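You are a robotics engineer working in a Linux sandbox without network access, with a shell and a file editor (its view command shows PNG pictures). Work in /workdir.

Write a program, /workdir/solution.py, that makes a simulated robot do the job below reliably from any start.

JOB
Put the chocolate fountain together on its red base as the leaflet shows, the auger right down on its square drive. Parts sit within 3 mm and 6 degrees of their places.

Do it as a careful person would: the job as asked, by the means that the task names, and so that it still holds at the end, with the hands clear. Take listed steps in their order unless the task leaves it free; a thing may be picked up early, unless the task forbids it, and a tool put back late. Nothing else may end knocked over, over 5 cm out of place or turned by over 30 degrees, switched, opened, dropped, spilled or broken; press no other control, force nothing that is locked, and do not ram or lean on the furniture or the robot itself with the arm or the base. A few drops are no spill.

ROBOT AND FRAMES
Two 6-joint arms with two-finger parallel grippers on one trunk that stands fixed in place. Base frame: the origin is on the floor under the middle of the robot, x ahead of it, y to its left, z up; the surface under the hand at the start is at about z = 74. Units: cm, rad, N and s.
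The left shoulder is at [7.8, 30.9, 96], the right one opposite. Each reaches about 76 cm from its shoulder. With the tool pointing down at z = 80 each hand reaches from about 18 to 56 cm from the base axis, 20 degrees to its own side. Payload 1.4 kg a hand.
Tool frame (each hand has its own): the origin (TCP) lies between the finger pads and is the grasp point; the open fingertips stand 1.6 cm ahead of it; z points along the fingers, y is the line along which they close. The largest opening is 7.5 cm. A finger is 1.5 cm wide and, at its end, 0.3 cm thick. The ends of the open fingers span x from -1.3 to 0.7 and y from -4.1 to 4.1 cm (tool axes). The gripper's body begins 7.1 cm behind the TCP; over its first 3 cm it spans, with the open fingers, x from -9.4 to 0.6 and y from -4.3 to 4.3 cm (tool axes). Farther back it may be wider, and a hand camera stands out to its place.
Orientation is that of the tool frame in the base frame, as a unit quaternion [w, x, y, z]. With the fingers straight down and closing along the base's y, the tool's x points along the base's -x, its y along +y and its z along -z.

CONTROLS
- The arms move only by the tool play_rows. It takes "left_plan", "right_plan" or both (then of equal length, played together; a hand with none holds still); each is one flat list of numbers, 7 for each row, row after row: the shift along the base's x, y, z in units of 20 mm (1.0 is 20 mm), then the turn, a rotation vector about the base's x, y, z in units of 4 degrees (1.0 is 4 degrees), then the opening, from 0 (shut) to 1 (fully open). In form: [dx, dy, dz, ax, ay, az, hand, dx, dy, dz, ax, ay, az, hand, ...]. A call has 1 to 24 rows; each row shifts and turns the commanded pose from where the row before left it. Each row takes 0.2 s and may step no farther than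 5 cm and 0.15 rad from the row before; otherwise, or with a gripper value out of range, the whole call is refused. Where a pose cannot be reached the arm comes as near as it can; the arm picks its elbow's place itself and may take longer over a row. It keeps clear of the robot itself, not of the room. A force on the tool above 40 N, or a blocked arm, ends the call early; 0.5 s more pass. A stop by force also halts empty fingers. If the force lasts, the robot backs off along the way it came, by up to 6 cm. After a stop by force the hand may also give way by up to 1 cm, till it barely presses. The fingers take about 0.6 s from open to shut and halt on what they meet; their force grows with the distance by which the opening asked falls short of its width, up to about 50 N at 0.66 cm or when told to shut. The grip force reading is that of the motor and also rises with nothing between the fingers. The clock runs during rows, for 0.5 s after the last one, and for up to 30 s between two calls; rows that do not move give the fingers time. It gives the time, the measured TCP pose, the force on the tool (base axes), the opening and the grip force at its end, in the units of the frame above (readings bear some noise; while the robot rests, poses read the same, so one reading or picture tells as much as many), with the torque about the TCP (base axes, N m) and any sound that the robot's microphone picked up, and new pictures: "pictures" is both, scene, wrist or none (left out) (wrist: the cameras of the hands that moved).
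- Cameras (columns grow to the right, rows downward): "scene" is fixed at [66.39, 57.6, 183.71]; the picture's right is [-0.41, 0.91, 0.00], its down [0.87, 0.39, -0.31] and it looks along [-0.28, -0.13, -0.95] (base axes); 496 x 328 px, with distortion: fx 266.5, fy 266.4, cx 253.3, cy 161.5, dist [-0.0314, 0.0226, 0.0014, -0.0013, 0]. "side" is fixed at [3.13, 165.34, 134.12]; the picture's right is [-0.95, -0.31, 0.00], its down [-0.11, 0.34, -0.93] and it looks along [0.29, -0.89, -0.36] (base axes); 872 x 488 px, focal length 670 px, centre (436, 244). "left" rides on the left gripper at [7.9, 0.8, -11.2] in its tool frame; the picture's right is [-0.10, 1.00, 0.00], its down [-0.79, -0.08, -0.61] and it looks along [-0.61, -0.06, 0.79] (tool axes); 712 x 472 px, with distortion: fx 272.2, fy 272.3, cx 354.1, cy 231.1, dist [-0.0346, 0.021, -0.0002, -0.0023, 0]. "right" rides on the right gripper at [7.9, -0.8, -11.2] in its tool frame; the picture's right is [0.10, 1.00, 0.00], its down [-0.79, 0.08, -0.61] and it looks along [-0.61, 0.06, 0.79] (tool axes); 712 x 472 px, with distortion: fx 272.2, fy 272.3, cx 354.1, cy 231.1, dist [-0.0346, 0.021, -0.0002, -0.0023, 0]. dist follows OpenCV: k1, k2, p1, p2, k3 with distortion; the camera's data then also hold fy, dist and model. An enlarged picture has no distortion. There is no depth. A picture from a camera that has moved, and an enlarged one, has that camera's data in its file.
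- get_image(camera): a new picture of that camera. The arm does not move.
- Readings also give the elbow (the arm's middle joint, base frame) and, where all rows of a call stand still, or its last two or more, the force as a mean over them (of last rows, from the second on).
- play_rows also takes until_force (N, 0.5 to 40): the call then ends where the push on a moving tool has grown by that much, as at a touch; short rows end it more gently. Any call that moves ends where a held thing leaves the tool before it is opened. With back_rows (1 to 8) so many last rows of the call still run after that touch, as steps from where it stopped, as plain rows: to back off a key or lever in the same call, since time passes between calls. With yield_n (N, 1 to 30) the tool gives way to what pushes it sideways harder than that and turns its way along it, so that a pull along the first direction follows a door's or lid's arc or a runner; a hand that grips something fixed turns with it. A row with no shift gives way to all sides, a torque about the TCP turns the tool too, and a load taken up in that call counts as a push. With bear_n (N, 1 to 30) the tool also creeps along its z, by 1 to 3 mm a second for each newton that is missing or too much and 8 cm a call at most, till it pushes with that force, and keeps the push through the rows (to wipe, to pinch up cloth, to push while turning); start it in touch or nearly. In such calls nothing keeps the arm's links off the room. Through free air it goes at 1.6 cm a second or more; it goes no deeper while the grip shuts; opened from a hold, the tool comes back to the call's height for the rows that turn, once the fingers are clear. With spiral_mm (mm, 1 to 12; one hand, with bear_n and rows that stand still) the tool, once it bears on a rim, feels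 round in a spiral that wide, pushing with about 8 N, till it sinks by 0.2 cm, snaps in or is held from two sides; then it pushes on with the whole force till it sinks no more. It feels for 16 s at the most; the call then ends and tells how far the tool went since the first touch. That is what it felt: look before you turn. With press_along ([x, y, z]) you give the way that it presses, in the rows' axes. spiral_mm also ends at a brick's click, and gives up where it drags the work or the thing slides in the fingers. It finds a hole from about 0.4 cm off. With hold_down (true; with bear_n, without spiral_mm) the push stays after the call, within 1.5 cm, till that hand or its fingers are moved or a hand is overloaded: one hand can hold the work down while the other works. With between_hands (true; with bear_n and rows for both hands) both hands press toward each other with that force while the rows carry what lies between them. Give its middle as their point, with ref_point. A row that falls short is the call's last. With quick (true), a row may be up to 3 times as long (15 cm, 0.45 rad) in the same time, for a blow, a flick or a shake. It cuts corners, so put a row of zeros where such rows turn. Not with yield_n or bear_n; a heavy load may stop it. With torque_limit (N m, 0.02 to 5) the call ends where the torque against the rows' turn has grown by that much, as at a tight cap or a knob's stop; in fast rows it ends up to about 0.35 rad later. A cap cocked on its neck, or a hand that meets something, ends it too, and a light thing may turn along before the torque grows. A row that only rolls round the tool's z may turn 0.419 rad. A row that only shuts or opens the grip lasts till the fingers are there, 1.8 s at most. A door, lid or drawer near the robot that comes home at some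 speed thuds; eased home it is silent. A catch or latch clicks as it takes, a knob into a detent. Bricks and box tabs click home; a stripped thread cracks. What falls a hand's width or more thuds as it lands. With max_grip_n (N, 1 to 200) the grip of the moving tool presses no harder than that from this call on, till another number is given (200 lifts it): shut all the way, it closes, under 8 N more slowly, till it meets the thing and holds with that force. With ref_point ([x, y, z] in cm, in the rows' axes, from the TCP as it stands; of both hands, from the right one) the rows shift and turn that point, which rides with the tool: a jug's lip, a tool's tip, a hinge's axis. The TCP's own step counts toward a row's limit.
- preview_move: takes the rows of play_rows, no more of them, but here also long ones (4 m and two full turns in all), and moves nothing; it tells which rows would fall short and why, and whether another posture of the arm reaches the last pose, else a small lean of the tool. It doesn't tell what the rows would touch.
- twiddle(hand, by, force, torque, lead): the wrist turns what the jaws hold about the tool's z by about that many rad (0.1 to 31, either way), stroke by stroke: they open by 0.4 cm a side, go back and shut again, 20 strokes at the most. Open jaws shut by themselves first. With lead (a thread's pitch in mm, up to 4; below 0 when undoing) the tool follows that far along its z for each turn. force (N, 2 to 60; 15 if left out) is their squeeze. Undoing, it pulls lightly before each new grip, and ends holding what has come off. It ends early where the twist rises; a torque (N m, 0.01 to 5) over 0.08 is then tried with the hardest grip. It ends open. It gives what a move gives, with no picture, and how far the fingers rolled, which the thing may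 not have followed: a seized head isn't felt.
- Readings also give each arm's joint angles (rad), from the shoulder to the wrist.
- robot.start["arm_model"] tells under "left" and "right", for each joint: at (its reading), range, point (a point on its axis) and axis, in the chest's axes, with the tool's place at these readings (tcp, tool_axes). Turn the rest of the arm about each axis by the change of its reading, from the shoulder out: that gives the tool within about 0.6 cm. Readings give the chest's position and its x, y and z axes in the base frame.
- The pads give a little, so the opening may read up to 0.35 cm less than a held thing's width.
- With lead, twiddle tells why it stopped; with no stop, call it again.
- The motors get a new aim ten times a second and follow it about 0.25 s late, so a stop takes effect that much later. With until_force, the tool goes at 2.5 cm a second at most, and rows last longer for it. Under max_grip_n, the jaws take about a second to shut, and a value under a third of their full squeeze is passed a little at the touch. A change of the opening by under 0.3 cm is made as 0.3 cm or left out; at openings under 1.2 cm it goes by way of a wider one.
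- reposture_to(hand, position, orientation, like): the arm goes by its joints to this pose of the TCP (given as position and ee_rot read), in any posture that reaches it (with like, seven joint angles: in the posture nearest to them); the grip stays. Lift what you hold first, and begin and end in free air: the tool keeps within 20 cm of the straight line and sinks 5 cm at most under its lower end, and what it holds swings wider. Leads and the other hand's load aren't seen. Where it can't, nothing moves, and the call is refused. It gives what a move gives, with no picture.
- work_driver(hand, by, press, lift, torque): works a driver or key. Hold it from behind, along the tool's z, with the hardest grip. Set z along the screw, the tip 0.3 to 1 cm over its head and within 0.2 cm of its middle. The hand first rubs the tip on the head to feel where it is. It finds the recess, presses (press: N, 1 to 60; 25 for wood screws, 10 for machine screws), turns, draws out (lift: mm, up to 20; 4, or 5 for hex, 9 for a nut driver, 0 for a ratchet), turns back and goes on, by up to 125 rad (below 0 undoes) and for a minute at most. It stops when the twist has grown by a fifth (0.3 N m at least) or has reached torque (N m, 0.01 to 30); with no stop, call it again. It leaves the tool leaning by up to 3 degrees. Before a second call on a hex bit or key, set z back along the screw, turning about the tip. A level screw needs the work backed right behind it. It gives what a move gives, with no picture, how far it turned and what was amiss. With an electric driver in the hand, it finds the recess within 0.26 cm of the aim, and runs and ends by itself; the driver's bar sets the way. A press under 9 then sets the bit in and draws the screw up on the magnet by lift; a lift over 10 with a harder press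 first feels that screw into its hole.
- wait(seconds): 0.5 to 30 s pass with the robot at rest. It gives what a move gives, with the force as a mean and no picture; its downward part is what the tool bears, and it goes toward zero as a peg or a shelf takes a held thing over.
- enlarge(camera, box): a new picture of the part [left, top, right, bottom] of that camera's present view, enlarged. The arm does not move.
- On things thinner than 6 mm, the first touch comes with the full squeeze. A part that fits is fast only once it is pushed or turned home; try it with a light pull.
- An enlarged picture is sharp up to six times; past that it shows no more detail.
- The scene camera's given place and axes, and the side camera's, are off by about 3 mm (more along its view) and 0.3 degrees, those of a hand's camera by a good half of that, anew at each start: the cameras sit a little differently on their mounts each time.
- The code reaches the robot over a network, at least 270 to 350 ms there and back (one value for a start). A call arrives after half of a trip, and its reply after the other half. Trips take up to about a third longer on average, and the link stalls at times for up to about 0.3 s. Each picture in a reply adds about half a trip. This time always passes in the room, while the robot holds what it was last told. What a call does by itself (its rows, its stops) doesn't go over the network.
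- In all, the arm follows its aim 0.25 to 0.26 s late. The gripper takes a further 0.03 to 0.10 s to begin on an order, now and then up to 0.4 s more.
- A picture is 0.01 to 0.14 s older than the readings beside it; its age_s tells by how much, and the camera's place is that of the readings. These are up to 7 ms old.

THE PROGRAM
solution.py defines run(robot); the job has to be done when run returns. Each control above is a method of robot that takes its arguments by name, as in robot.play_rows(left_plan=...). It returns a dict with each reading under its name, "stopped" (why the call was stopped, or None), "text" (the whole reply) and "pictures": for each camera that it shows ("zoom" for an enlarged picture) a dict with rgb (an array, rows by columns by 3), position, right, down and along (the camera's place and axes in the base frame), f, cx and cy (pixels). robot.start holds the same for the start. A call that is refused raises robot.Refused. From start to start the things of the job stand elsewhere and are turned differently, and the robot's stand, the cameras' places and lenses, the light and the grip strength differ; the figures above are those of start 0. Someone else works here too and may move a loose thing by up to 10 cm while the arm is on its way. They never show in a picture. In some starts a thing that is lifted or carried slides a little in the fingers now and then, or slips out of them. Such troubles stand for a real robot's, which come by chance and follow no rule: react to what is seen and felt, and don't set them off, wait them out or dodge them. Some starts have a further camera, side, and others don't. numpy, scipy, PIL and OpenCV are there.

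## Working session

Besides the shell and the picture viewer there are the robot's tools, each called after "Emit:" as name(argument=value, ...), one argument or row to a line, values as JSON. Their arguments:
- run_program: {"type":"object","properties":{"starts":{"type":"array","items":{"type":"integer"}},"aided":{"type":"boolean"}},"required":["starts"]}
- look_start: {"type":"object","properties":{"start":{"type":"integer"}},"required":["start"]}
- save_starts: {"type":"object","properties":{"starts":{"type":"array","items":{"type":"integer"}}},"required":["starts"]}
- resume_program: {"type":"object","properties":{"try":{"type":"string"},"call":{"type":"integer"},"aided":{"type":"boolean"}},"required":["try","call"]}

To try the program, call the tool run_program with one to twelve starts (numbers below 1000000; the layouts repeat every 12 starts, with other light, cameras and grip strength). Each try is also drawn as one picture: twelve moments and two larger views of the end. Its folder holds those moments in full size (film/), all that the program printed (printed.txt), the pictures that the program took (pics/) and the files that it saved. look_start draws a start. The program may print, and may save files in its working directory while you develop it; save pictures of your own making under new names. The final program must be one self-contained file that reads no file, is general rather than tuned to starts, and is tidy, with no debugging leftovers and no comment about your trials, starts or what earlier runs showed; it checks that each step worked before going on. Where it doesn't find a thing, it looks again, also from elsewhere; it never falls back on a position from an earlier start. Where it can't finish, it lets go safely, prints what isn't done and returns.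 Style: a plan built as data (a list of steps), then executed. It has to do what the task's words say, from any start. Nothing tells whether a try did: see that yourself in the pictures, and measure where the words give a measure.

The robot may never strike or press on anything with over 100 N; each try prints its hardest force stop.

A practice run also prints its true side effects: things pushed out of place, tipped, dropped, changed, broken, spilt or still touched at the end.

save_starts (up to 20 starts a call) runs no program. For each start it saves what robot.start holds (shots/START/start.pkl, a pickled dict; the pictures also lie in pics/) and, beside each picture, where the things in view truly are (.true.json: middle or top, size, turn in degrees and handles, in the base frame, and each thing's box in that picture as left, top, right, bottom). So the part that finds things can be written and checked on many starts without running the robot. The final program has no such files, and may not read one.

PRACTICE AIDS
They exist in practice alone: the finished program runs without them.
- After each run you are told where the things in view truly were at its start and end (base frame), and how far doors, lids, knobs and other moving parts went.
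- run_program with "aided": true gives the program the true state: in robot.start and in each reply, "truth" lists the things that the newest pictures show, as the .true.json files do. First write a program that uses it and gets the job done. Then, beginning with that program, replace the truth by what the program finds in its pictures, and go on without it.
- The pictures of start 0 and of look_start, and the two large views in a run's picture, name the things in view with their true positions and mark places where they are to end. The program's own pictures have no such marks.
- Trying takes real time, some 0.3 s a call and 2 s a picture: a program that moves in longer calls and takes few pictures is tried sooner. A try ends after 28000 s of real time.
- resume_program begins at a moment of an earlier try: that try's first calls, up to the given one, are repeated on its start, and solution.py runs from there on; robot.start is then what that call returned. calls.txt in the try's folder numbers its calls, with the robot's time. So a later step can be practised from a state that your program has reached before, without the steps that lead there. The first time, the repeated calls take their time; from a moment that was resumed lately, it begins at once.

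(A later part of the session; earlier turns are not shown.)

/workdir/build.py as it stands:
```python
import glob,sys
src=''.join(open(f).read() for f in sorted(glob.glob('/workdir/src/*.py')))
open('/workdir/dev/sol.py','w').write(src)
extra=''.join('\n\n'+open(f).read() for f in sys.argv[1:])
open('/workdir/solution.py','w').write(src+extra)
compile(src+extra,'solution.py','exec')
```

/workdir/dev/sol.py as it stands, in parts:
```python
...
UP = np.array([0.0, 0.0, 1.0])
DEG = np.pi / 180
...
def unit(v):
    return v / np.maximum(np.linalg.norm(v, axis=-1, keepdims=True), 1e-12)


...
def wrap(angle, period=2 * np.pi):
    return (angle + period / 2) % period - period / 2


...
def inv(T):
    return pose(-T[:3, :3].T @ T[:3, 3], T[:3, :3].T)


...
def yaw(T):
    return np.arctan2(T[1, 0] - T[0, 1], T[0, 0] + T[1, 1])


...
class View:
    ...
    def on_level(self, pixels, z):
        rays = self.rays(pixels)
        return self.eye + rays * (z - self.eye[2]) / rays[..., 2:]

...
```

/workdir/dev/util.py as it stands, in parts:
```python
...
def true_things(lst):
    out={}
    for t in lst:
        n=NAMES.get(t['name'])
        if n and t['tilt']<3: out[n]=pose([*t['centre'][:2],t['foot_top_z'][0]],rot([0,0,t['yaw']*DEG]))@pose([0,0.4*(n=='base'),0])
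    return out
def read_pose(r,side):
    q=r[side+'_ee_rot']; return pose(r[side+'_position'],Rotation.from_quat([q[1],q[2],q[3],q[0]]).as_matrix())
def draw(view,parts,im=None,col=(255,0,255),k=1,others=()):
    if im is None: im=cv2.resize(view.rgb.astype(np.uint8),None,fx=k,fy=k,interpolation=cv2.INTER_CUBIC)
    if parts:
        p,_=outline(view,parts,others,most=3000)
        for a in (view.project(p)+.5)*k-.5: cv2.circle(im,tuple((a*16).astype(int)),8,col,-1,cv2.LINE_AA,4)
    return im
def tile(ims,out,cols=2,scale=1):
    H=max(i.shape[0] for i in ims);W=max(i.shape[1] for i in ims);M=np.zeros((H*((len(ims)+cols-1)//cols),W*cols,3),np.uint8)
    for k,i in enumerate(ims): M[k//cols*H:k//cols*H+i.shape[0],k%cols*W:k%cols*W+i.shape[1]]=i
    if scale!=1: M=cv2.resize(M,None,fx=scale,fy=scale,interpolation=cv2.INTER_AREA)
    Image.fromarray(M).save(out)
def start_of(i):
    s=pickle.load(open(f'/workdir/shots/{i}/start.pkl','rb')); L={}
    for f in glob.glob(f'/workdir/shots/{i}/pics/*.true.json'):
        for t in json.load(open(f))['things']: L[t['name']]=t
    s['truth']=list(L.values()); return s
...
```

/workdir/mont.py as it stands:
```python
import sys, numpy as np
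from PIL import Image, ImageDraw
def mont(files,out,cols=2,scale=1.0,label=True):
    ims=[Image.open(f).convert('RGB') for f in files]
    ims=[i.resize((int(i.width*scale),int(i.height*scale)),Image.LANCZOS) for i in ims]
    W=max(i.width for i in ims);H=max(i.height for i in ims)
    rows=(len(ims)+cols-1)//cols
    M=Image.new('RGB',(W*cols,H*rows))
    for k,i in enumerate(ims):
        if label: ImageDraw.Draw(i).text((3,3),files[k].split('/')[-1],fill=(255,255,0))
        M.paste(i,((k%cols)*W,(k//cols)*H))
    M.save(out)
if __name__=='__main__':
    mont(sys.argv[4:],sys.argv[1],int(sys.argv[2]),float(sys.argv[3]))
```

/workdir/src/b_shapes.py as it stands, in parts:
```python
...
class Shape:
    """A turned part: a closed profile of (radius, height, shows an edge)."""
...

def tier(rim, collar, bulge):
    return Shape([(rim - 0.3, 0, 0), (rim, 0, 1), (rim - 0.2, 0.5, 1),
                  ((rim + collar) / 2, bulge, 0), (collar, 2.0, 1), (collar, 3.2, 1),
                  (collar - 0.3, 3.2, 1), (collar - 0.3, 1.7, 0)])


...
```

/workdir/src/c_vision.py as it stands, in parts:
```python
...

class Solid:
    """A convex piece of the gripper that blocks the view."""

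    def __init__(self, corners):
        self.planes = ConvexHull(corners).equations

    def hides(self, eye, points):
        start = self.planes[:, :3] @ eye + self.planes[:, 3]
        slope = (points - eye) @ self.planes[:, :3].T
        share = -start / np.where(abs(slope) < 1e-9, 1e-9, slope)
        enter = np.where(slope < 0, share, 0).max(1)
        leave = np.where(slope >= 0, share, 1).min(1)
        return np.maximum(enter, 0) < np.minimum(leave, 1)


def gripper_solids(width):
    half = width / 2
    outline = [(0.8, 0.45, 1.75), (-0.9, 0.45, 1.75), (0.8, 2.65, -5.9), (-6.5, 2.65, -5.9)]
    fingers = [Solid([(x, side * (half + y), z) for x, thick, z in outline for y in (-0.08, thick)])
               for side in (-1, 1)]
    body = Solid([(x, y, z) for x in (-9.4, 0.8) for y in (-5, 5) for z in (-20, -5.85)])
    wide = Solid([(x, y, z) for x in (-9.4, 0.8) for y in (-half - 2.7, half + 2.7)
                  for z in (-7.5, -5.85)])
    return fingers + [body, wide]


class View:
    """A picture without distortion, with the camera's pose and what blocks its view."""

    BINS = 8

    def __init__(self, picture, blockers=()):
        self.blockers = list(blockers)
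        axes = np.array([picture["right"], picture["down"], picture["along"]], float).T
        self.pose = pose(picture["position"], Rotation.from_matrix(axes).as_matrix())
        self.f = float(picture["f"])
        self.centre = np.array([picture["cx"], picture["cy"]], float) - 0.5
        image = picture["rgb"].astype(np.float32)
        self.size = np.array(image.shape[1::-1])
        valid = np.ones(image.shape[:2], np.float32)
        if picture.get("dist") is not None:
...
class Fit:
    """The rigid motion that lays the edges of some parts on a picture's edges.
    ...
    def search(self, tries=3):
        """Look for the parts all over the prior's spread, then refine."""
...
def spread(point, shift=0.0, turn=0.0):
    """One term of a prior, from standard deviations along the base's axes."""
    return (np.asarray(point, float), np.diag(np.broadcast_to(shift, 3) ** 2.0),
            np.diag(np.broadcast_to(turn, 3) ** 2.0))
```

View /workdir/pics/m1.png

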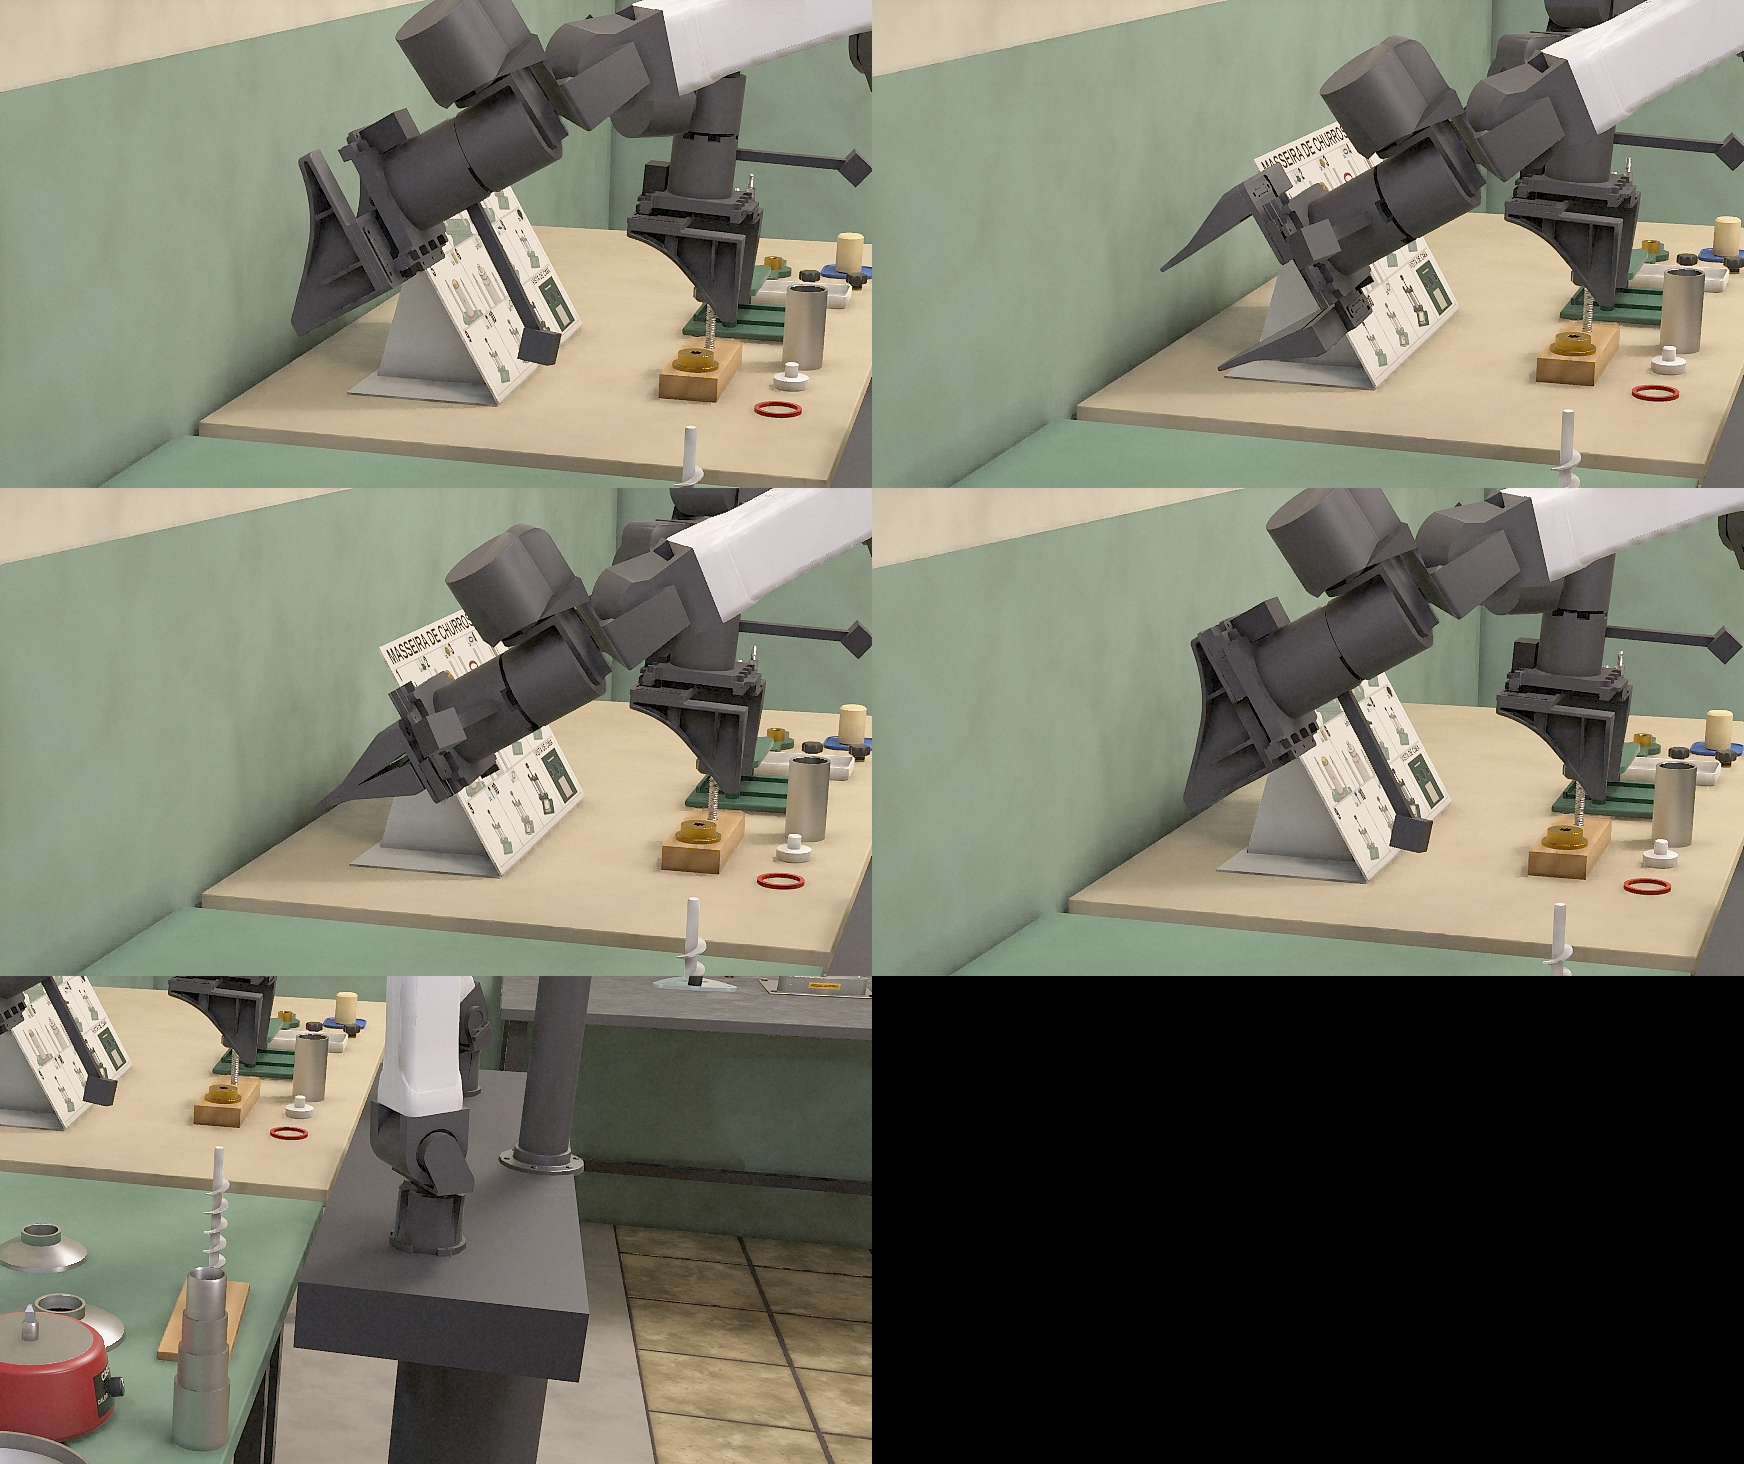

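View /workdir/pics/m2.png

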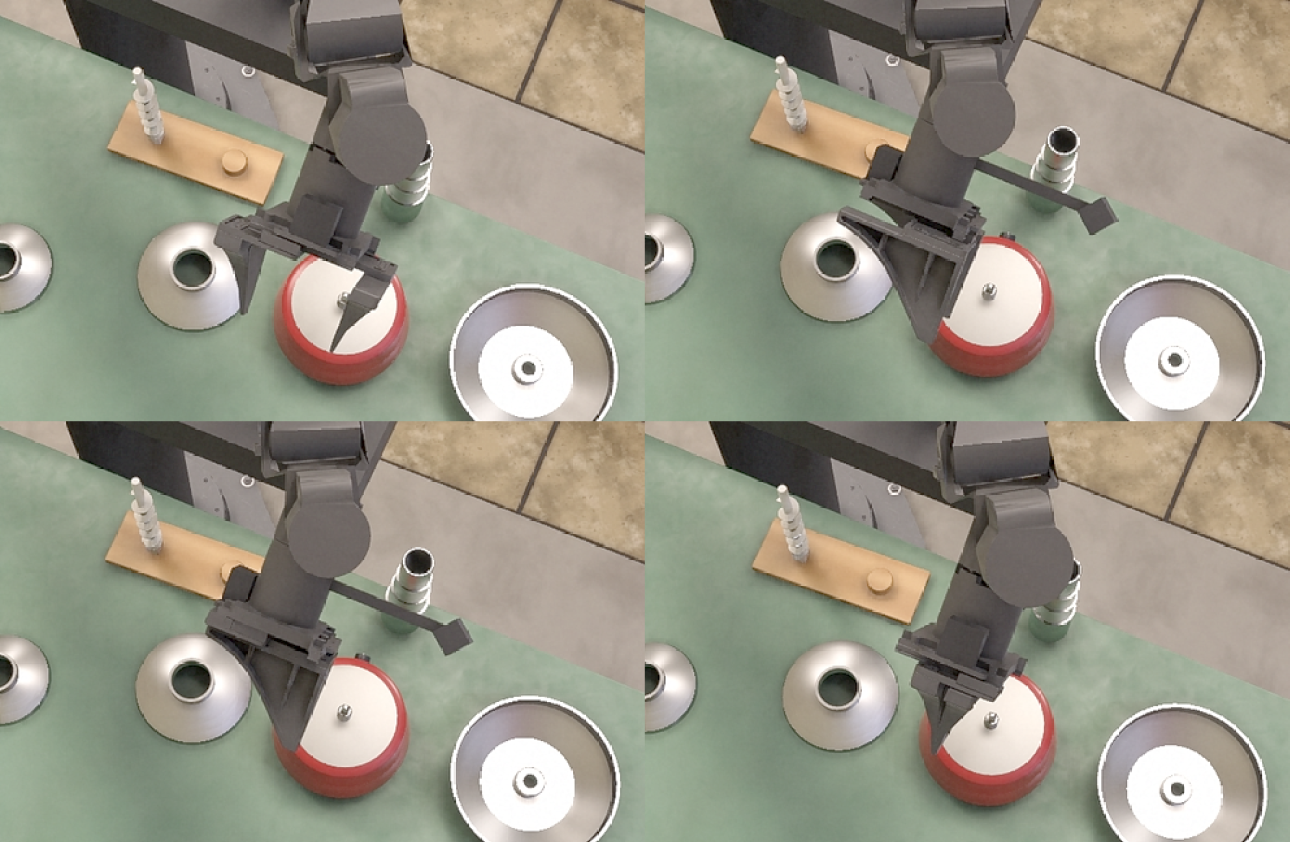

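```bash
cd /workdir && ls runs/006_start8/pics runs/003_start1/pics runs/006_start2/pics | tr '\n' ' '; python3 mont.py pics/m1.png 2 1 runs/006_start8/pics/001_*.png runs/006_start8/pics/003_*.png runs/006_start8/pics/013_*.png runs/006_start8/pics/014_*.png; cat dev/meas.py | head -60
```

```text
runs/003_start1/pics: 000_left.json 000_left.png 000_right.json 000_right.png 000_scene.json 000_scene.png 000_side.json 000_side.png 001_zoom.json 001_zoom.png 002_zoom.json 002_zoom.png 003_zoom.json 003_zoom.png 004_zoom.json 004_zoom.png 005_zoom.json 005_zoom.png 006_zoom.json 006_zoom.png 007_zoom.json 007_zoom.png 008_zoom.json 008_zoom.png 009_zoom.json 009_zoom.png 010_zoom.json 010_zoom.png  runs/006_start2/pics: 000_left.json 000_left.png 000_right.json 000_right.png 000_scene.json 000_scene.png 000_side.json 000_side.png 001_zoom.json 001_zoom.png 002_zoom.json 002_zoom.png 003_zoom.json 003_zoom.png 004_zoom.json 004_zoom.png 005_zoom.json 005_zoom.png 006_zoom.json 006_zoom.png 007_zoom.json 007_zoom.png 008_zoom.json 008_zoom.png 009_zoom.json 009_zoom.png 010_zoom.json 010_zoom.png 011_zoom.json 011_zoom.png 012_zoom.json 012_zoom.png 014_zoom.json 014_zoom.png  runs/006_start8/pics: 000_left.json 000_left.png 000_right.json 000_right.png 000_scene.json 000_scene.png 000_side.json 000_side.png 001_zoom.json 001_zoom.png 002_zoom.json 002_zoom.png 003_zoom.json 003_zoom.png 004_zoom.json 004_zoom.png 005_zoom.json 005_zoom.png 006_zoom.json 006_zoom.png 007_zoom.json 007_zoom.png 008_zoom.json 008_zoom.png 009_zoom.json 009_zoom.png 010_zoom.json 010_zoom.png 012_zoom.json 012_zoom.png 013_zoom.json 013_zoom.png 014_zoom.json 014_zoom.png import sys
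from geo0 import *
from scipy.optimize import least_squares
from scipy.ndimage import map_coordinates
# profile: closed loop, counter-clockwise in (r,z); third entry: crease visible
P=dict(
 bowl=[(0.82,0,0),(5.3,0,1),(8.97,2.75,1),(8.97,4.1,1),(8.62,4.1,1),(8.62,2.75,1),(5.24,0.35,1),(1.66,0.35,1),(1.66,1.75,1),(1.5,1.9,1),(0.82,1.9,1)],
 base=[(0,0,0),(7.3,0,0),(7.3,0.4,0),(7.7,0.5,0),(7.7,1.0,0),(6.65,6.1,0),(6.4,6.7,0),(6.0,6.95,0),(5.6,7.0,1),(0.75,7.0,1),(0.75,8.55,0),(0.6,8.7,0),(0,8.7,0)],
 tower=[(1.85,0,1),(2.4,0,1),(2.4,5.4,1),(2.13,5.5,0),(2.13,8.7,1),(1.88,8.8,0),(1.88,12,1),(1.63,12.1,0),(1.63,15.3,0),(1.55,15.4,1),(1.42,15.4,1),(1.42,1.8,0),(1.72,1.6,0),(1.72,0.15,0)],
 large=[(6.4,0,0),(6.7,0,1),(6.5,0.45,1),(4.6,1.4,0),(2.57,1.85,1),(2.57,3.2,1),(2.25,3.2,1),(2.25,1.6,0)],
 middle=[(5.2,0,0),(5.5,0,1),(5.3,0.45,1),(3.9,1.3,0),(2.32,1.85,1),(2.32,3.2,1),(2.0,3.2,1),(2.0,1.6,0)],
 small=[(4.0,0,0),(4.3,0,1),(4.15,0.45,1),(3.1,1.25,0),(2.07,1.85,1),(2.07,3.2,1),(1.75,3.2,1),(1.75,1.6,0)],
 crown=[(1.75,0,0),(2.07,0,1),(2.07,1.1,1),(2.72,2.7,1),(2.45,2.7,1),(1.3,1.3,1),(1.3,1.1,0),(1.75,1.1,0)])
def hidden(prof,O,Q):
    r0,z0=prof[:,0],prof[:,1]; r1,z1=np.roll(r0,-1),np.roll(z0,-1)
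    D=O-Q; L=np.linalg.norm(D,axis=1,keepdims=True); D=D/L
    nr,nz=(z1-z0),-(r1-r0); k=nr*r0+nz*z0
    A=(D[:,0]**2+D[:,1]**2)[:,None];B=(D[:,0]*Q[:,0]+D[:,1]*Q[:,1])[:,None];Cc=(Q[:,0]**2+Q[:,1]**2)[:,None]
    u=k-nz*Q[:,2:3]; v=-nz*D[:,2:3]
    a=nr**2*A-v*v;b=nr**2*B-u*v;c=nr**2*Cc-u*u
    disc=b*b-a*c; ok=disc>-1e-9; s=np.sqrt(np.maximum(disc,0)); a=np.where(abs(a)<1e-12,1e-12,a)
    h=np.zeros(len(Q),bool)
    for sg in(-1,1):
        t=(-b+sg*s)/a; r=np.sqrt(np.maximum(A*t*t+2*B*t+Cc,0)); z=Q[:,2:3]+t*D[:,2:3]
        l2=(r1-r0)**2+(z1-z0)**2; w=((r-r0)*(r1-r0)+(z-z0)*(z1-z0))/l2
        h|=(ok&(t>0.08)&(w>=0)&(w<=1)&(abs(nr*r+nz*z-k)<1e-3)).any(1)
    return h
def samples(prof,O,step=0.25):
    S=[]
    for i,(r,z,f) in enumerate(prof):
        if f:
            n=max(24,int(2*np.pi*r/step)); S+=[(i,0,a) for a in np.linspace(0,2*np.pi,n,endpoint=False)]
        r1,z1,_=prof[(i+1)%len(prof)]; nr,nz=z1-z,-(r1-r); rho=np.hypot(*O[:2])
        if nr>1e-6:
            c=(nr*r+nz*(z-O[2]))/(nr*rho)
            if abs(c)<1:
                n=max(1,int(np.hypot(nr,nz)/0.12))
                for sg in(-1,1): S+=[(i,(j+.5)/n,np.arctan2(O[1],O[0])+sg*np.arccos(c)) for j in range(n)]
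    return np.array(S)
def pts(prof,S):
    i=S[:,0].astype(int); j=(i+1)%len(prof); w=S[:,1]; a=S[:,2]
    r=prof[i,0]*(1-w)+prof[j,0]*w; z=prof[i,1]*(1-w)+prof[j,1]*w
    Q=np.stack([r*np.cos(a),r*np.sin(a),z],1); dr=prof[j,0]-prof[i,0]; dz=prof[j,1]-prof[i,1]
    T=np.where((w==0)[:,None],np.stack([-np.sin(a),np.cos(a),0*a],1),np.stack([dr*np.cos(a),dr*np.sin(a),dz],1))
    return Q,T/np.linalg.norm(T,axis=1,keepdims=True)
def search(img,p,n,L):
    s=np.arange(-L,L+.01,0.25); t=np.stack([-n[:,1],n[:,0]],1); acc=0
    for o in(-2,-1,0,1,2):
        q=p[:,None]+s[None,:,None]*n[:,None]+o*t[:,None]
        acc=acc+cv2.remap(img,q[...,0].astype('f4'),q[...,1].astype('f4'),cv2.INTER_CUBIC)/5
    g=np.linalg.norm(acc[:,4:]-acc[:,:-4],axis=2); s=s[2:-2]
    pk=np.zeros_like(g); pk[:,1:-1]=g[:,1:-1]*((g[:,1:-1]>g[:,:-2])&(g[:,1:-1]>=g[:,2:]))
    sc=np.minimum(pk,12)*np.exp(-.5*(s/(L*.6))**2); k=sc.argmax(1); return s[k],pk[np.arange(len(k)),k]
def fit(name,views,free,out):
    prof=np.array(P[name],float); cams=[Cam(load(f'/workdir/runs/{f}_zoom.png')) for f,_ in views]; org=[np.array(o,float) for _,o in views]
    imgs=[cv2.GaussianBlur(c.rgb.astype('f4'),(0,0),0.8) for c in cams]; sh=np.zeros((len(cams),3))
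    for v,c in enumerate(cams):
        S=samples(prof,c.C-org[v]);Q,T=pts(prof,S);m=~hidden(prof,c.C-org[v],Q);p=c.proj(Q[m]+org[v]);t=c.proj(Q[m]+org[v]+.01*T[m])-p;t/=np.linalg.norm(t,axis=1,keepdims=True)
        gx=cv2.Sobel(imgs[v],-1,1,0)/8;gy=cv2.Sobel(imgs[v],-1,0,1)/8;best=(-1,)
        for dx in range(-40,41,1):
```

View /workdir/pics/m1.png

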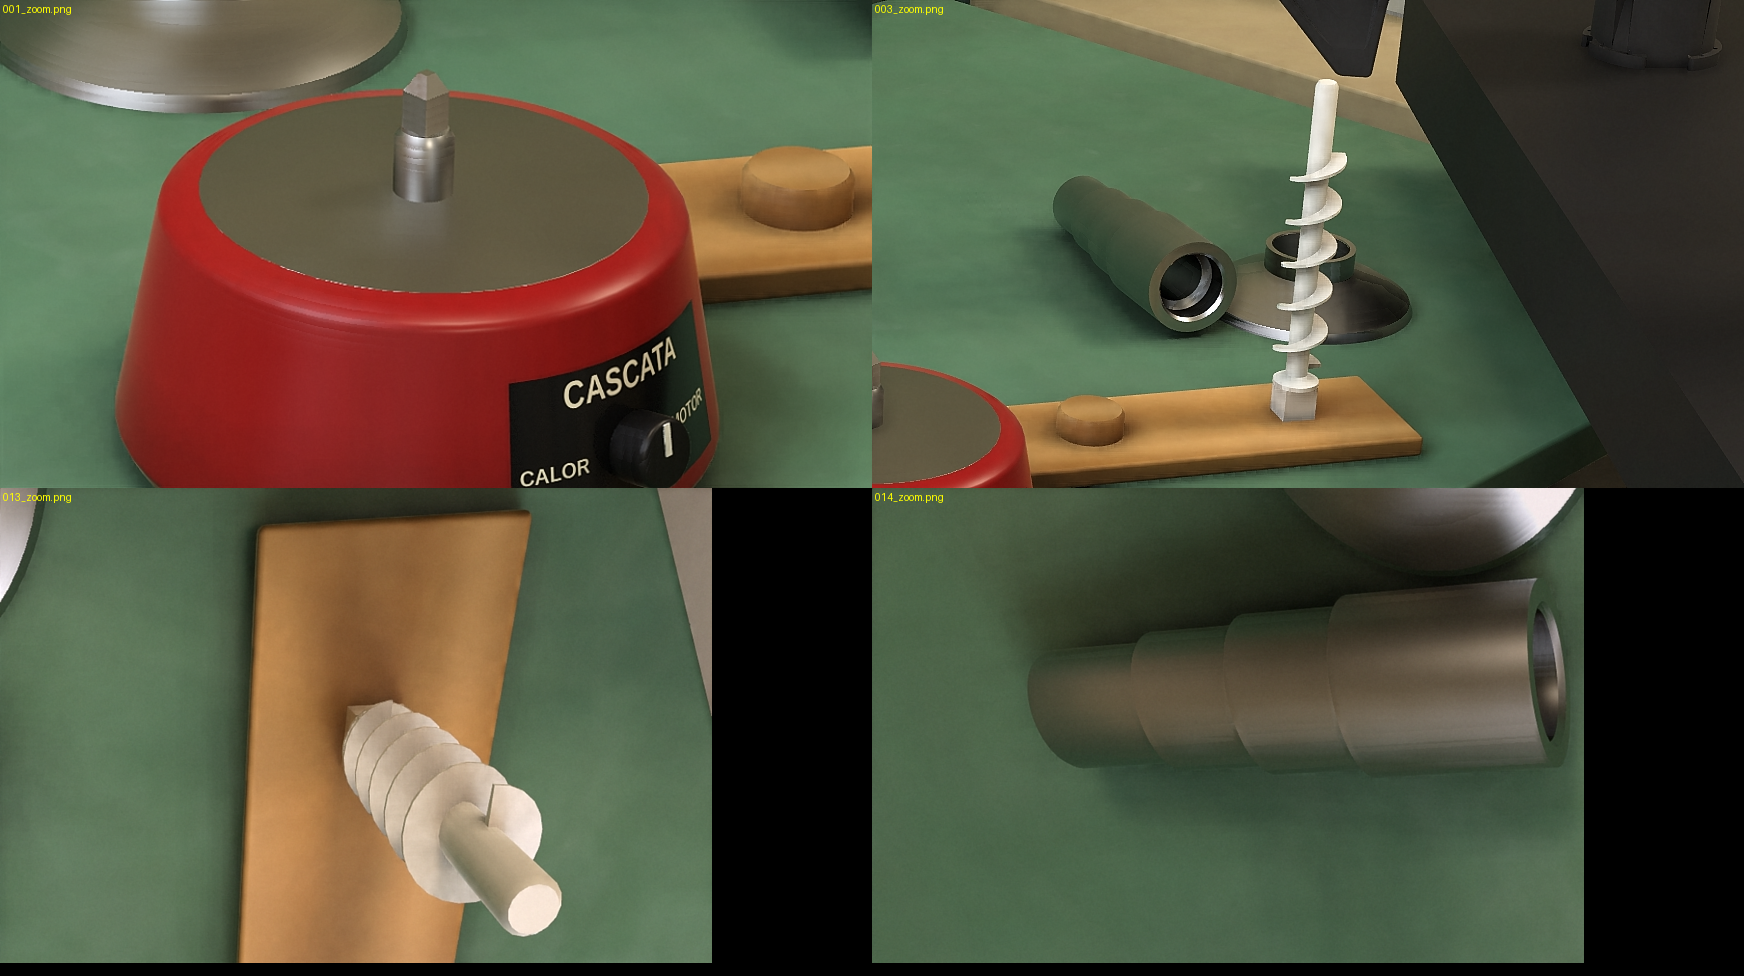

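```bash
cd /workdir && python3 - <<'EOF'
s=open('src/b_shapes.py').read()
s=s.replace('''def tier(rim''','''class Solid:
    """A convex body, given by its corners."""

    def __init__(self, corners):
        self.planes = ConvexHull(corners).equations + [0, 0, 0, 0.02]

    def hides(self, eye, points):
        start = self.planes[:, :3] @ eye + self.planes[:, 3]
        slope = (points - eye) @ self.planes[:, :3].T
        share = -start / np.where(abs(slope) < 1e-9, 1e-9, slope)
        enter = np.where(slope < 0, share, 0).max(1)
        leave = np.where(slope >= 0, share, 1).min(1)
        return np.maximum(enter, 0) < np.minimum(leave, 1)


class Post(Solid):
    """A square post through levels of (half width, height)."""

    def __init__(self, levels):
        rings = np.array([[(w, w, z), (-w, w, z), (-w, -w, z), (w, -w, z)] for w, z in levels])
        super().__init__(rings.reshape(-1, 3))
        self.lines = [*zip(rings.reshape(-1, 3), np.roll(rings, 1, 1).reshape(-1, 3)),
                      *zip(rings[:-1].reshape(-1, 3), rings[1:].reshape(-1, 3))]
        self.radius, self.height = np.sqrt(2) * rings[..., 0].max(), rings[..., 2].max()

    def edges(self, eye, step):
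        points, tangents = [], []
        for a, b in self.lines:
            count = int(round(np.linalg.norm(b - a) / step))
            points.append(a + (np.arange(count)[:, None] + 0.5) / max(count, 1) * (b - a))
            tangents.append(np.tile(unit(b - a), (count, 1)))
        return np.vstack(points), np.vstack(tangents)


class Flight:
    """The winding blade of a screw."""

    def __init__(self, radius, bottom, pitch, turns, phase, thickness):
        self.radius, self.bottom, self.pitch = radius, bottom, pitch
        self.turns, self.phase, self.thickness = turns, phase, thickness
        self.height = bottom + pitch * turns

    def edges(self, eye, step):
        turn = np.linspace(0, self.turns, int(2 * np.pi * self.radius * self.turns / step / 2))
        a = self.phase + 2 * np.pi * turn
        rim = np.c_[self.radius * np.cos(a), self.radius * np.sin(a),
                    self.bottom + self.pitch * turn]
        way = unit(np.c_[-rim[:, 1], rim[:, 0], np.full(len(a), self.pitch / 2 / np.pi)])
        return (np.vstack([rim + self.thickness / 2 * UP, rim - self.thickness / 2 * UP]),
                np.vstack([way, way]))

    def hides(self, eye, points):
        q = points[:, None] + unit(eye - points)[:, None] * np.arange(0.08, 4, 0.12)[:, None]
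        rise = (q[..., 2] - self.bottom) / self.pitch
        off = wrap(rise - (np.arctan2(q[..., 1], q[..., 0]) - self.phase) / (2 * np.pi), 1)
        return ((np.hypot(q[..., 0], q[..., 1]) < self.radius - 0.02)
                & (abs(off) * self.pitch < 0.42 * self.thickness)
                & (rise - off > 0) & (rise - off < self.turns)).any(1)


class Group:
    """Several shapes as one."""

    def __init__(self, *pieces):
        self.pieces = pieces
        self.radius = max(piece.radius for piece in pieces)
        self.height = max(piece.height for piece in pieces)

    def edges(self, eye, step):
        return map(np.vstack, zip(*(piece.edges(eye, step) for piece in self.pieces)))

    def hides(self, eye, points):
        return np.any([piece.hides(eye, points) for piece in self.pieces], 0)


def tier(rim''')
open('src/b_shapes.py','w').write(s)
s=open('src/c_vision.py').read()
a=s.index('class Solid'); b=s.index('def gripper_solids')
s=s[:a]+s[b:]
open('src/c_vision.py','w').write(s)
EOF
python3 build.py; cd dev; cat > an11.py <<'EOF'
from util import *
def load(f):
    d=json.load(open(f[:-4]+'.json')); d['rgb']=np.array(Image.open(f).convert('RGB')); return d
def auger(p):
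    w,h,cr,ch,R,b,pitch,turns,ph,th,sr,H=p
    return Group(Post([(w,0),(w,h)]),Shape([(0,h,0),(cr,h,1),(cr,ch,1),(sr,ch,0),(sr,H-.08,0),(sr-.08,H,1),(0,H,0)]),Flight(R,b,pitch,turns,ph,th))
if __name__=='__main__':
  ims=[]
  for f,i in[('006_start8/pics/003',8),('006_start8/pics/013',8)]:
    v=View(load(f'/workdir/runs/{f}_zoom.png')); T=true_things(start_of(i)['truth'])['auger']; print(T[:3,3],yaw(T)/DEG)
    best=None
    for ph in np.arange(0,360,45):
        m=auger([.8,1.45,1.0,1.7,1.2,2.4,2.1,5,ph*DEG,.2,.52,16.4])
        wrist=f.endswith('13')
        ft=Fit(v,[(m,T)],[spread(v.eye,.8 if wrist else .3,(2.5 if wrist else .3)*DEG)]).search()
        print(ph,round(ft.support,2),ft.twist)
        if best is None or ft.merit>best.merit: best=ft
    ims.append(draw(v,best.parts,k=2))
  tile(ims,'/workdir/pics/m1.png',1)
EOF
python3 an11.py
```

```text
[27.2 -6.2 75. ] -164.0
0 0.73 [-0.05 -0.03 -0.37  0.   -0.   -0.  ]
45 0.69 [-0.08 -0.19 -0.17  0.   -0.   -0.  ]
90 0.63 [-0.07 -0.16  0.09  0.   -0.   -0.  ]
135 0.61 [-0.08 -0.18  0.36 -0.    0.   -0.  ]
180 0.6 [ 0.04  0.44 -1.24  0.01 -0.   -0.  ]
225 0.6 [ 0.    0.22 -1.07  0.01 -0.   -0.  ]
270 0.63 [-0.04  0.02 -0.88  0.01 -0.   -0.  ]
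315 0.65 [-0.    0.21 -0.55  0.01 -0.   -0.  ]
[27.2 -6.2 75. ] -164.0
0 0.56 [ 1.08  2.06  0.38  0.06 -0.01 -0.01]
45 0.53 [ 1.06  2.03  0.7   0.06 -0.01 -0.03]
90 0.48 [ 1.24  2.29 -0.12  0.06 -0.01 -0.03]
135 0.42 [ 1.03  1.98 -0.37  0.06 -0.03  0.08]
180 0.5 [ 1.06  2.08 -0.51  0.06 -0.01 -0.04]
225 0.53 [ 1.08  2.09 -0.35  0.06 -0.01 -0.  ]
270 0.51 [ 1.07  2.07 -0.07  0.06 -0.01  0.02]
315 0.56 [ 1.07  2.06  0.18  0.06 -0.01 -0.02]
```

View /workdir/pics/m1.png

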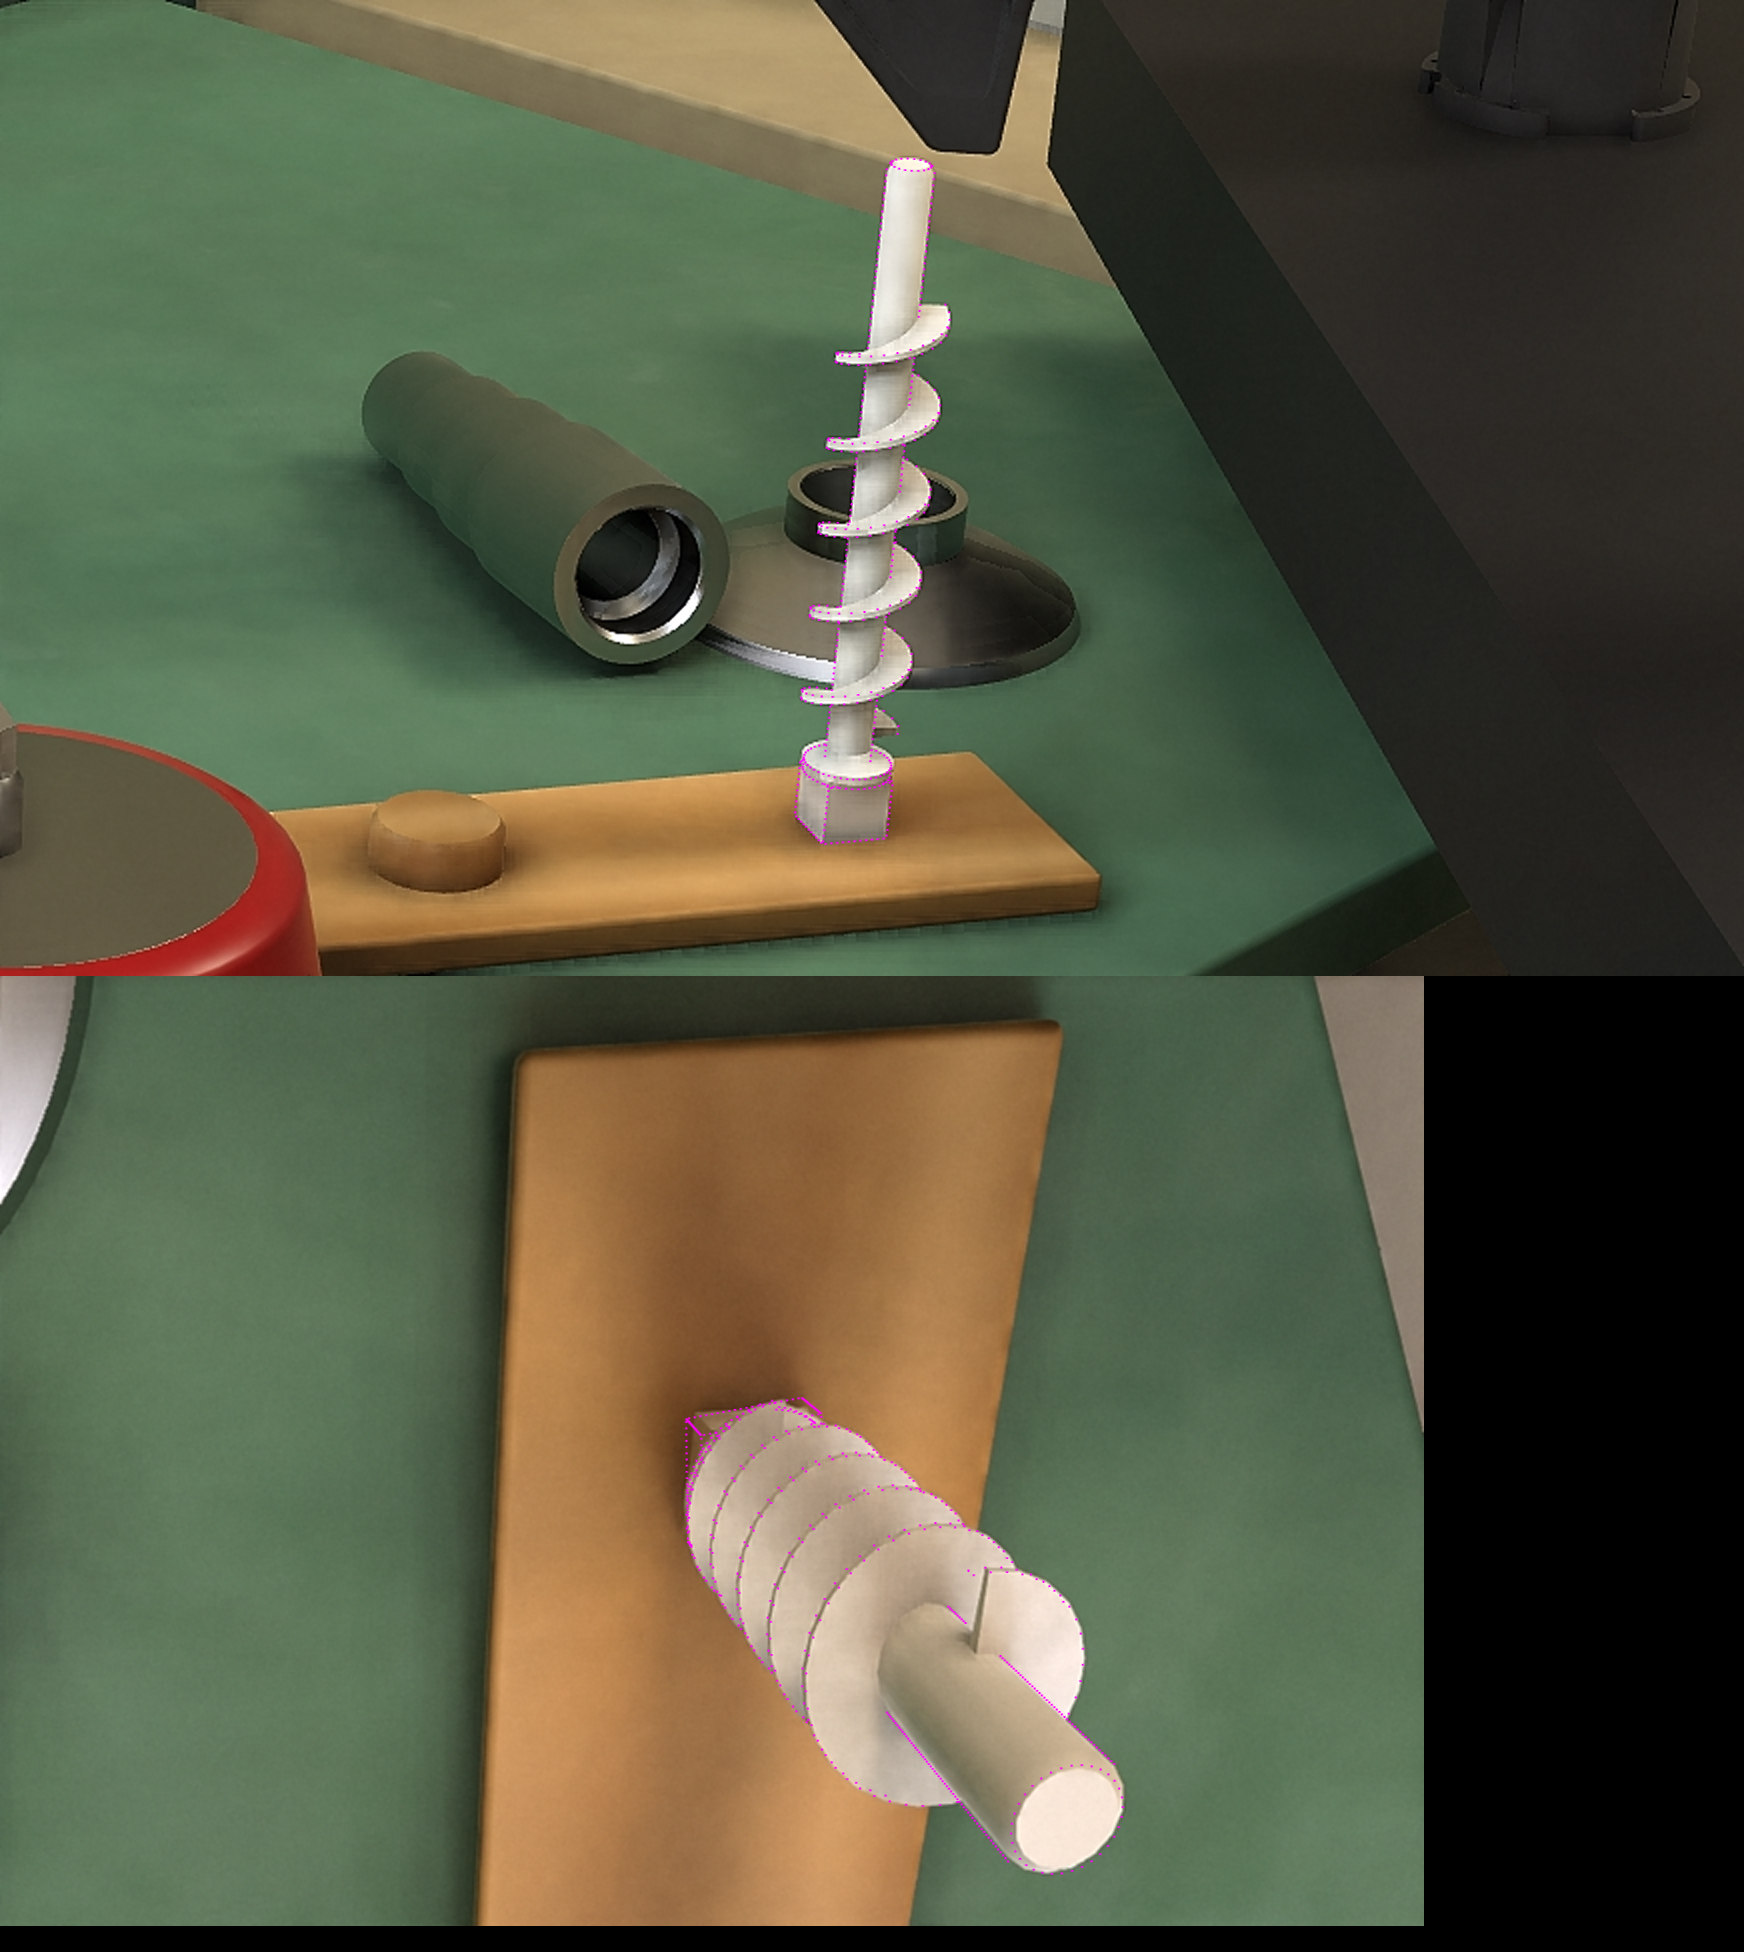

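```bash
cd /workdir && cat start0/pics/000_scene.json | head -40; ls start0 start0/pics; python3 - <<'EOF'
import sys; sys.path.insert(0,'dev')
from util import *
np.set_printoptions(precision=6)
st,LOG=pickle.load(open('/workdir/runs/010_start0/log.pkl','rb'))
for side in('left','right'):
    p=st['pictures'][side]; print({k:v for k,v in p.items() if k!='rgb'})
    print(inv(read_pose(st,side))@View(p).pose)
print({k:v for k,v in LOG[1][1]['pictures']['zoom'].items() if k!='rgb'}); print({k:v for k,v in st['pictures']['scene'].items() if k!='rgb'})
print(LOG[1][1].keys())
v=View(LOG[-1][1]['pictures']['zoom'])
# slab corners
for px in[(298,1283-976),(588,1312-976),(297,1345-976),(579,1380-976),(575,1190-976)]:
    print(px,[v.on_level(px,z).round(1) for z in(83,86,87,88,89)])
EOF
```

```text
{"position": [66.39, 57.6, 183.71], "right": [-0.4116, 0.9113, 0.0], "down": [0.8657, 0.391, -0.3125], "along": [-0.2848, -0.1287, -0.9499], "f": 266.5, "cx": 253.3, "cy": 161.5, "fy": 266.4, "dist": [-0.0314, 0.0226, 0.0014, -0.0013, 0], "model": "radial", "age_s": 0.018}start0:
pics

start0/pics:
000_left.json
000_left.png
000_right.json
000_right.png
000_scene.json
000_scene.png
000_side.json
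000_side.png
{'position': array([ 19.8 ,  43.65, 114.38]), 'right': array([ 0.0906,  0.9959, -0.0049]), 'down': array([ 0.7791, -0.0678,  0.6231]), 'along': array([ 0.6202, -0.0603, -0.7821]), 'f': 272.2, 'cx': 354.1, 'cy': 231.1, 'fy': 272.3, 'dist': array([-0.0346,  0.021 , -0.0002, -0.0023,  0.    ]), 'model': 'radial', 'age_s': 0.027}
[[ -0.096547  -0.786158  -0.610438   7.94025 ]
 [  0.995328  -0.076217  -0.059263   0.860797]
 [  0.000065  -0.613308   0.789844 -11.261344]
 [  0.         0.         0.         1.      ]]
{'position': array([ 19.29,   1.93, 109.64]), 'right': array([-0.1026,  0.9947,  0.0034]), 'down': array([0.7779, 0.0782, 0.6235]), 'along': array([ 0.62  ,  0.0668, -0.7818]), 'f': 272.2, 'cx': 354.1, 'cy': 231.1, 'fy': 272.3, 'dist': array([-0.0346,  0.021 , -0.0002, -0.0023,  0.    ]), 'model': 'radial', 'age_s': 0.043}
[[  0.096692  -0.786998  -0.609332   7.897838]
 [  0.995314   0.075929   0.059875  -0.767287]
 [ -0.000855  -0.612266   0.790651 -11.274889]
 [  0.         0.         0.         1.      ]]
{'position': array([ 66.39,  57.6 , 183.71]), 'right': array([-0.4116,  0.9113,  0.    ]), 'down': array([ 0.8657,  0.391 , -0.3125]), 'along': array([-0.2848, -0.1287, -0.9499]), 'f': 766.6, 'cx': 213.6, 'cy': 192.9, 'age_s': 0.035}
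{'position': array([ 66.39,  57.6 , 183.71]), 'right': array([-0.4116,  0.9113,  0.    ]), 'down': array([ 0.8657,  0.391 , -0.3125]), 'along': array([-0.2848, -0.1287, -0.9499]), 'f': 266.5, 'cx': 253.3, 'cy': 161.5, 'fy': 266.4, 'dist': array([-0.0314,  0.0226,  0.0014, -0.0013,  0.    ]), 'model': 'radial', 'age_s': 0.018}
dict_keys(['stopped', 'text', '2.88 times; it has an f, cx and cy of its own', 'pictures'])
(298, 307) [array([16.8, 36.8, 83. ]), array([16. , 44.3, 86. ]), array([15.7, 46.8, 87. ]), array([15.5, 49.4, 88. ]), array([15.2, 51.9, 89. ])]
(588, 336) [array([-8.7, 35.7, 83. ]), array([-8. , 43.3, 86. ]), array([-7.7, 45.9, 87. ]), array([-7.5, 48.4, 88. ]), array([-7.3, 50.9, 89. ])]
(297, 369) [array([15. , 50.9, 83. ]), array([14.3, 57.6, 86. ]), array([14.1, 59.8, 87. ]), array([13.8, 62.1, 88. ]), array([13.6, 64.3, 89. ])]
(579, 404) [array([-7.4, 50.7, 83. ]), array([-6.8, 57.4, 86. ]), array([-6.6, 59.7, 87. ]), array([-6.4, 61.9, 88. ]), array([-6.2, 64.2, 89. ])]
(575, 214) [array([-8.7, -0.5, 83. ]), array([-8. ,  9.2, 86. ]), array([-7.8, 12.5, 87. ]), array([-7.5, 15.7, 88. ]), array([-7.3, 19. , 89. ])]
```

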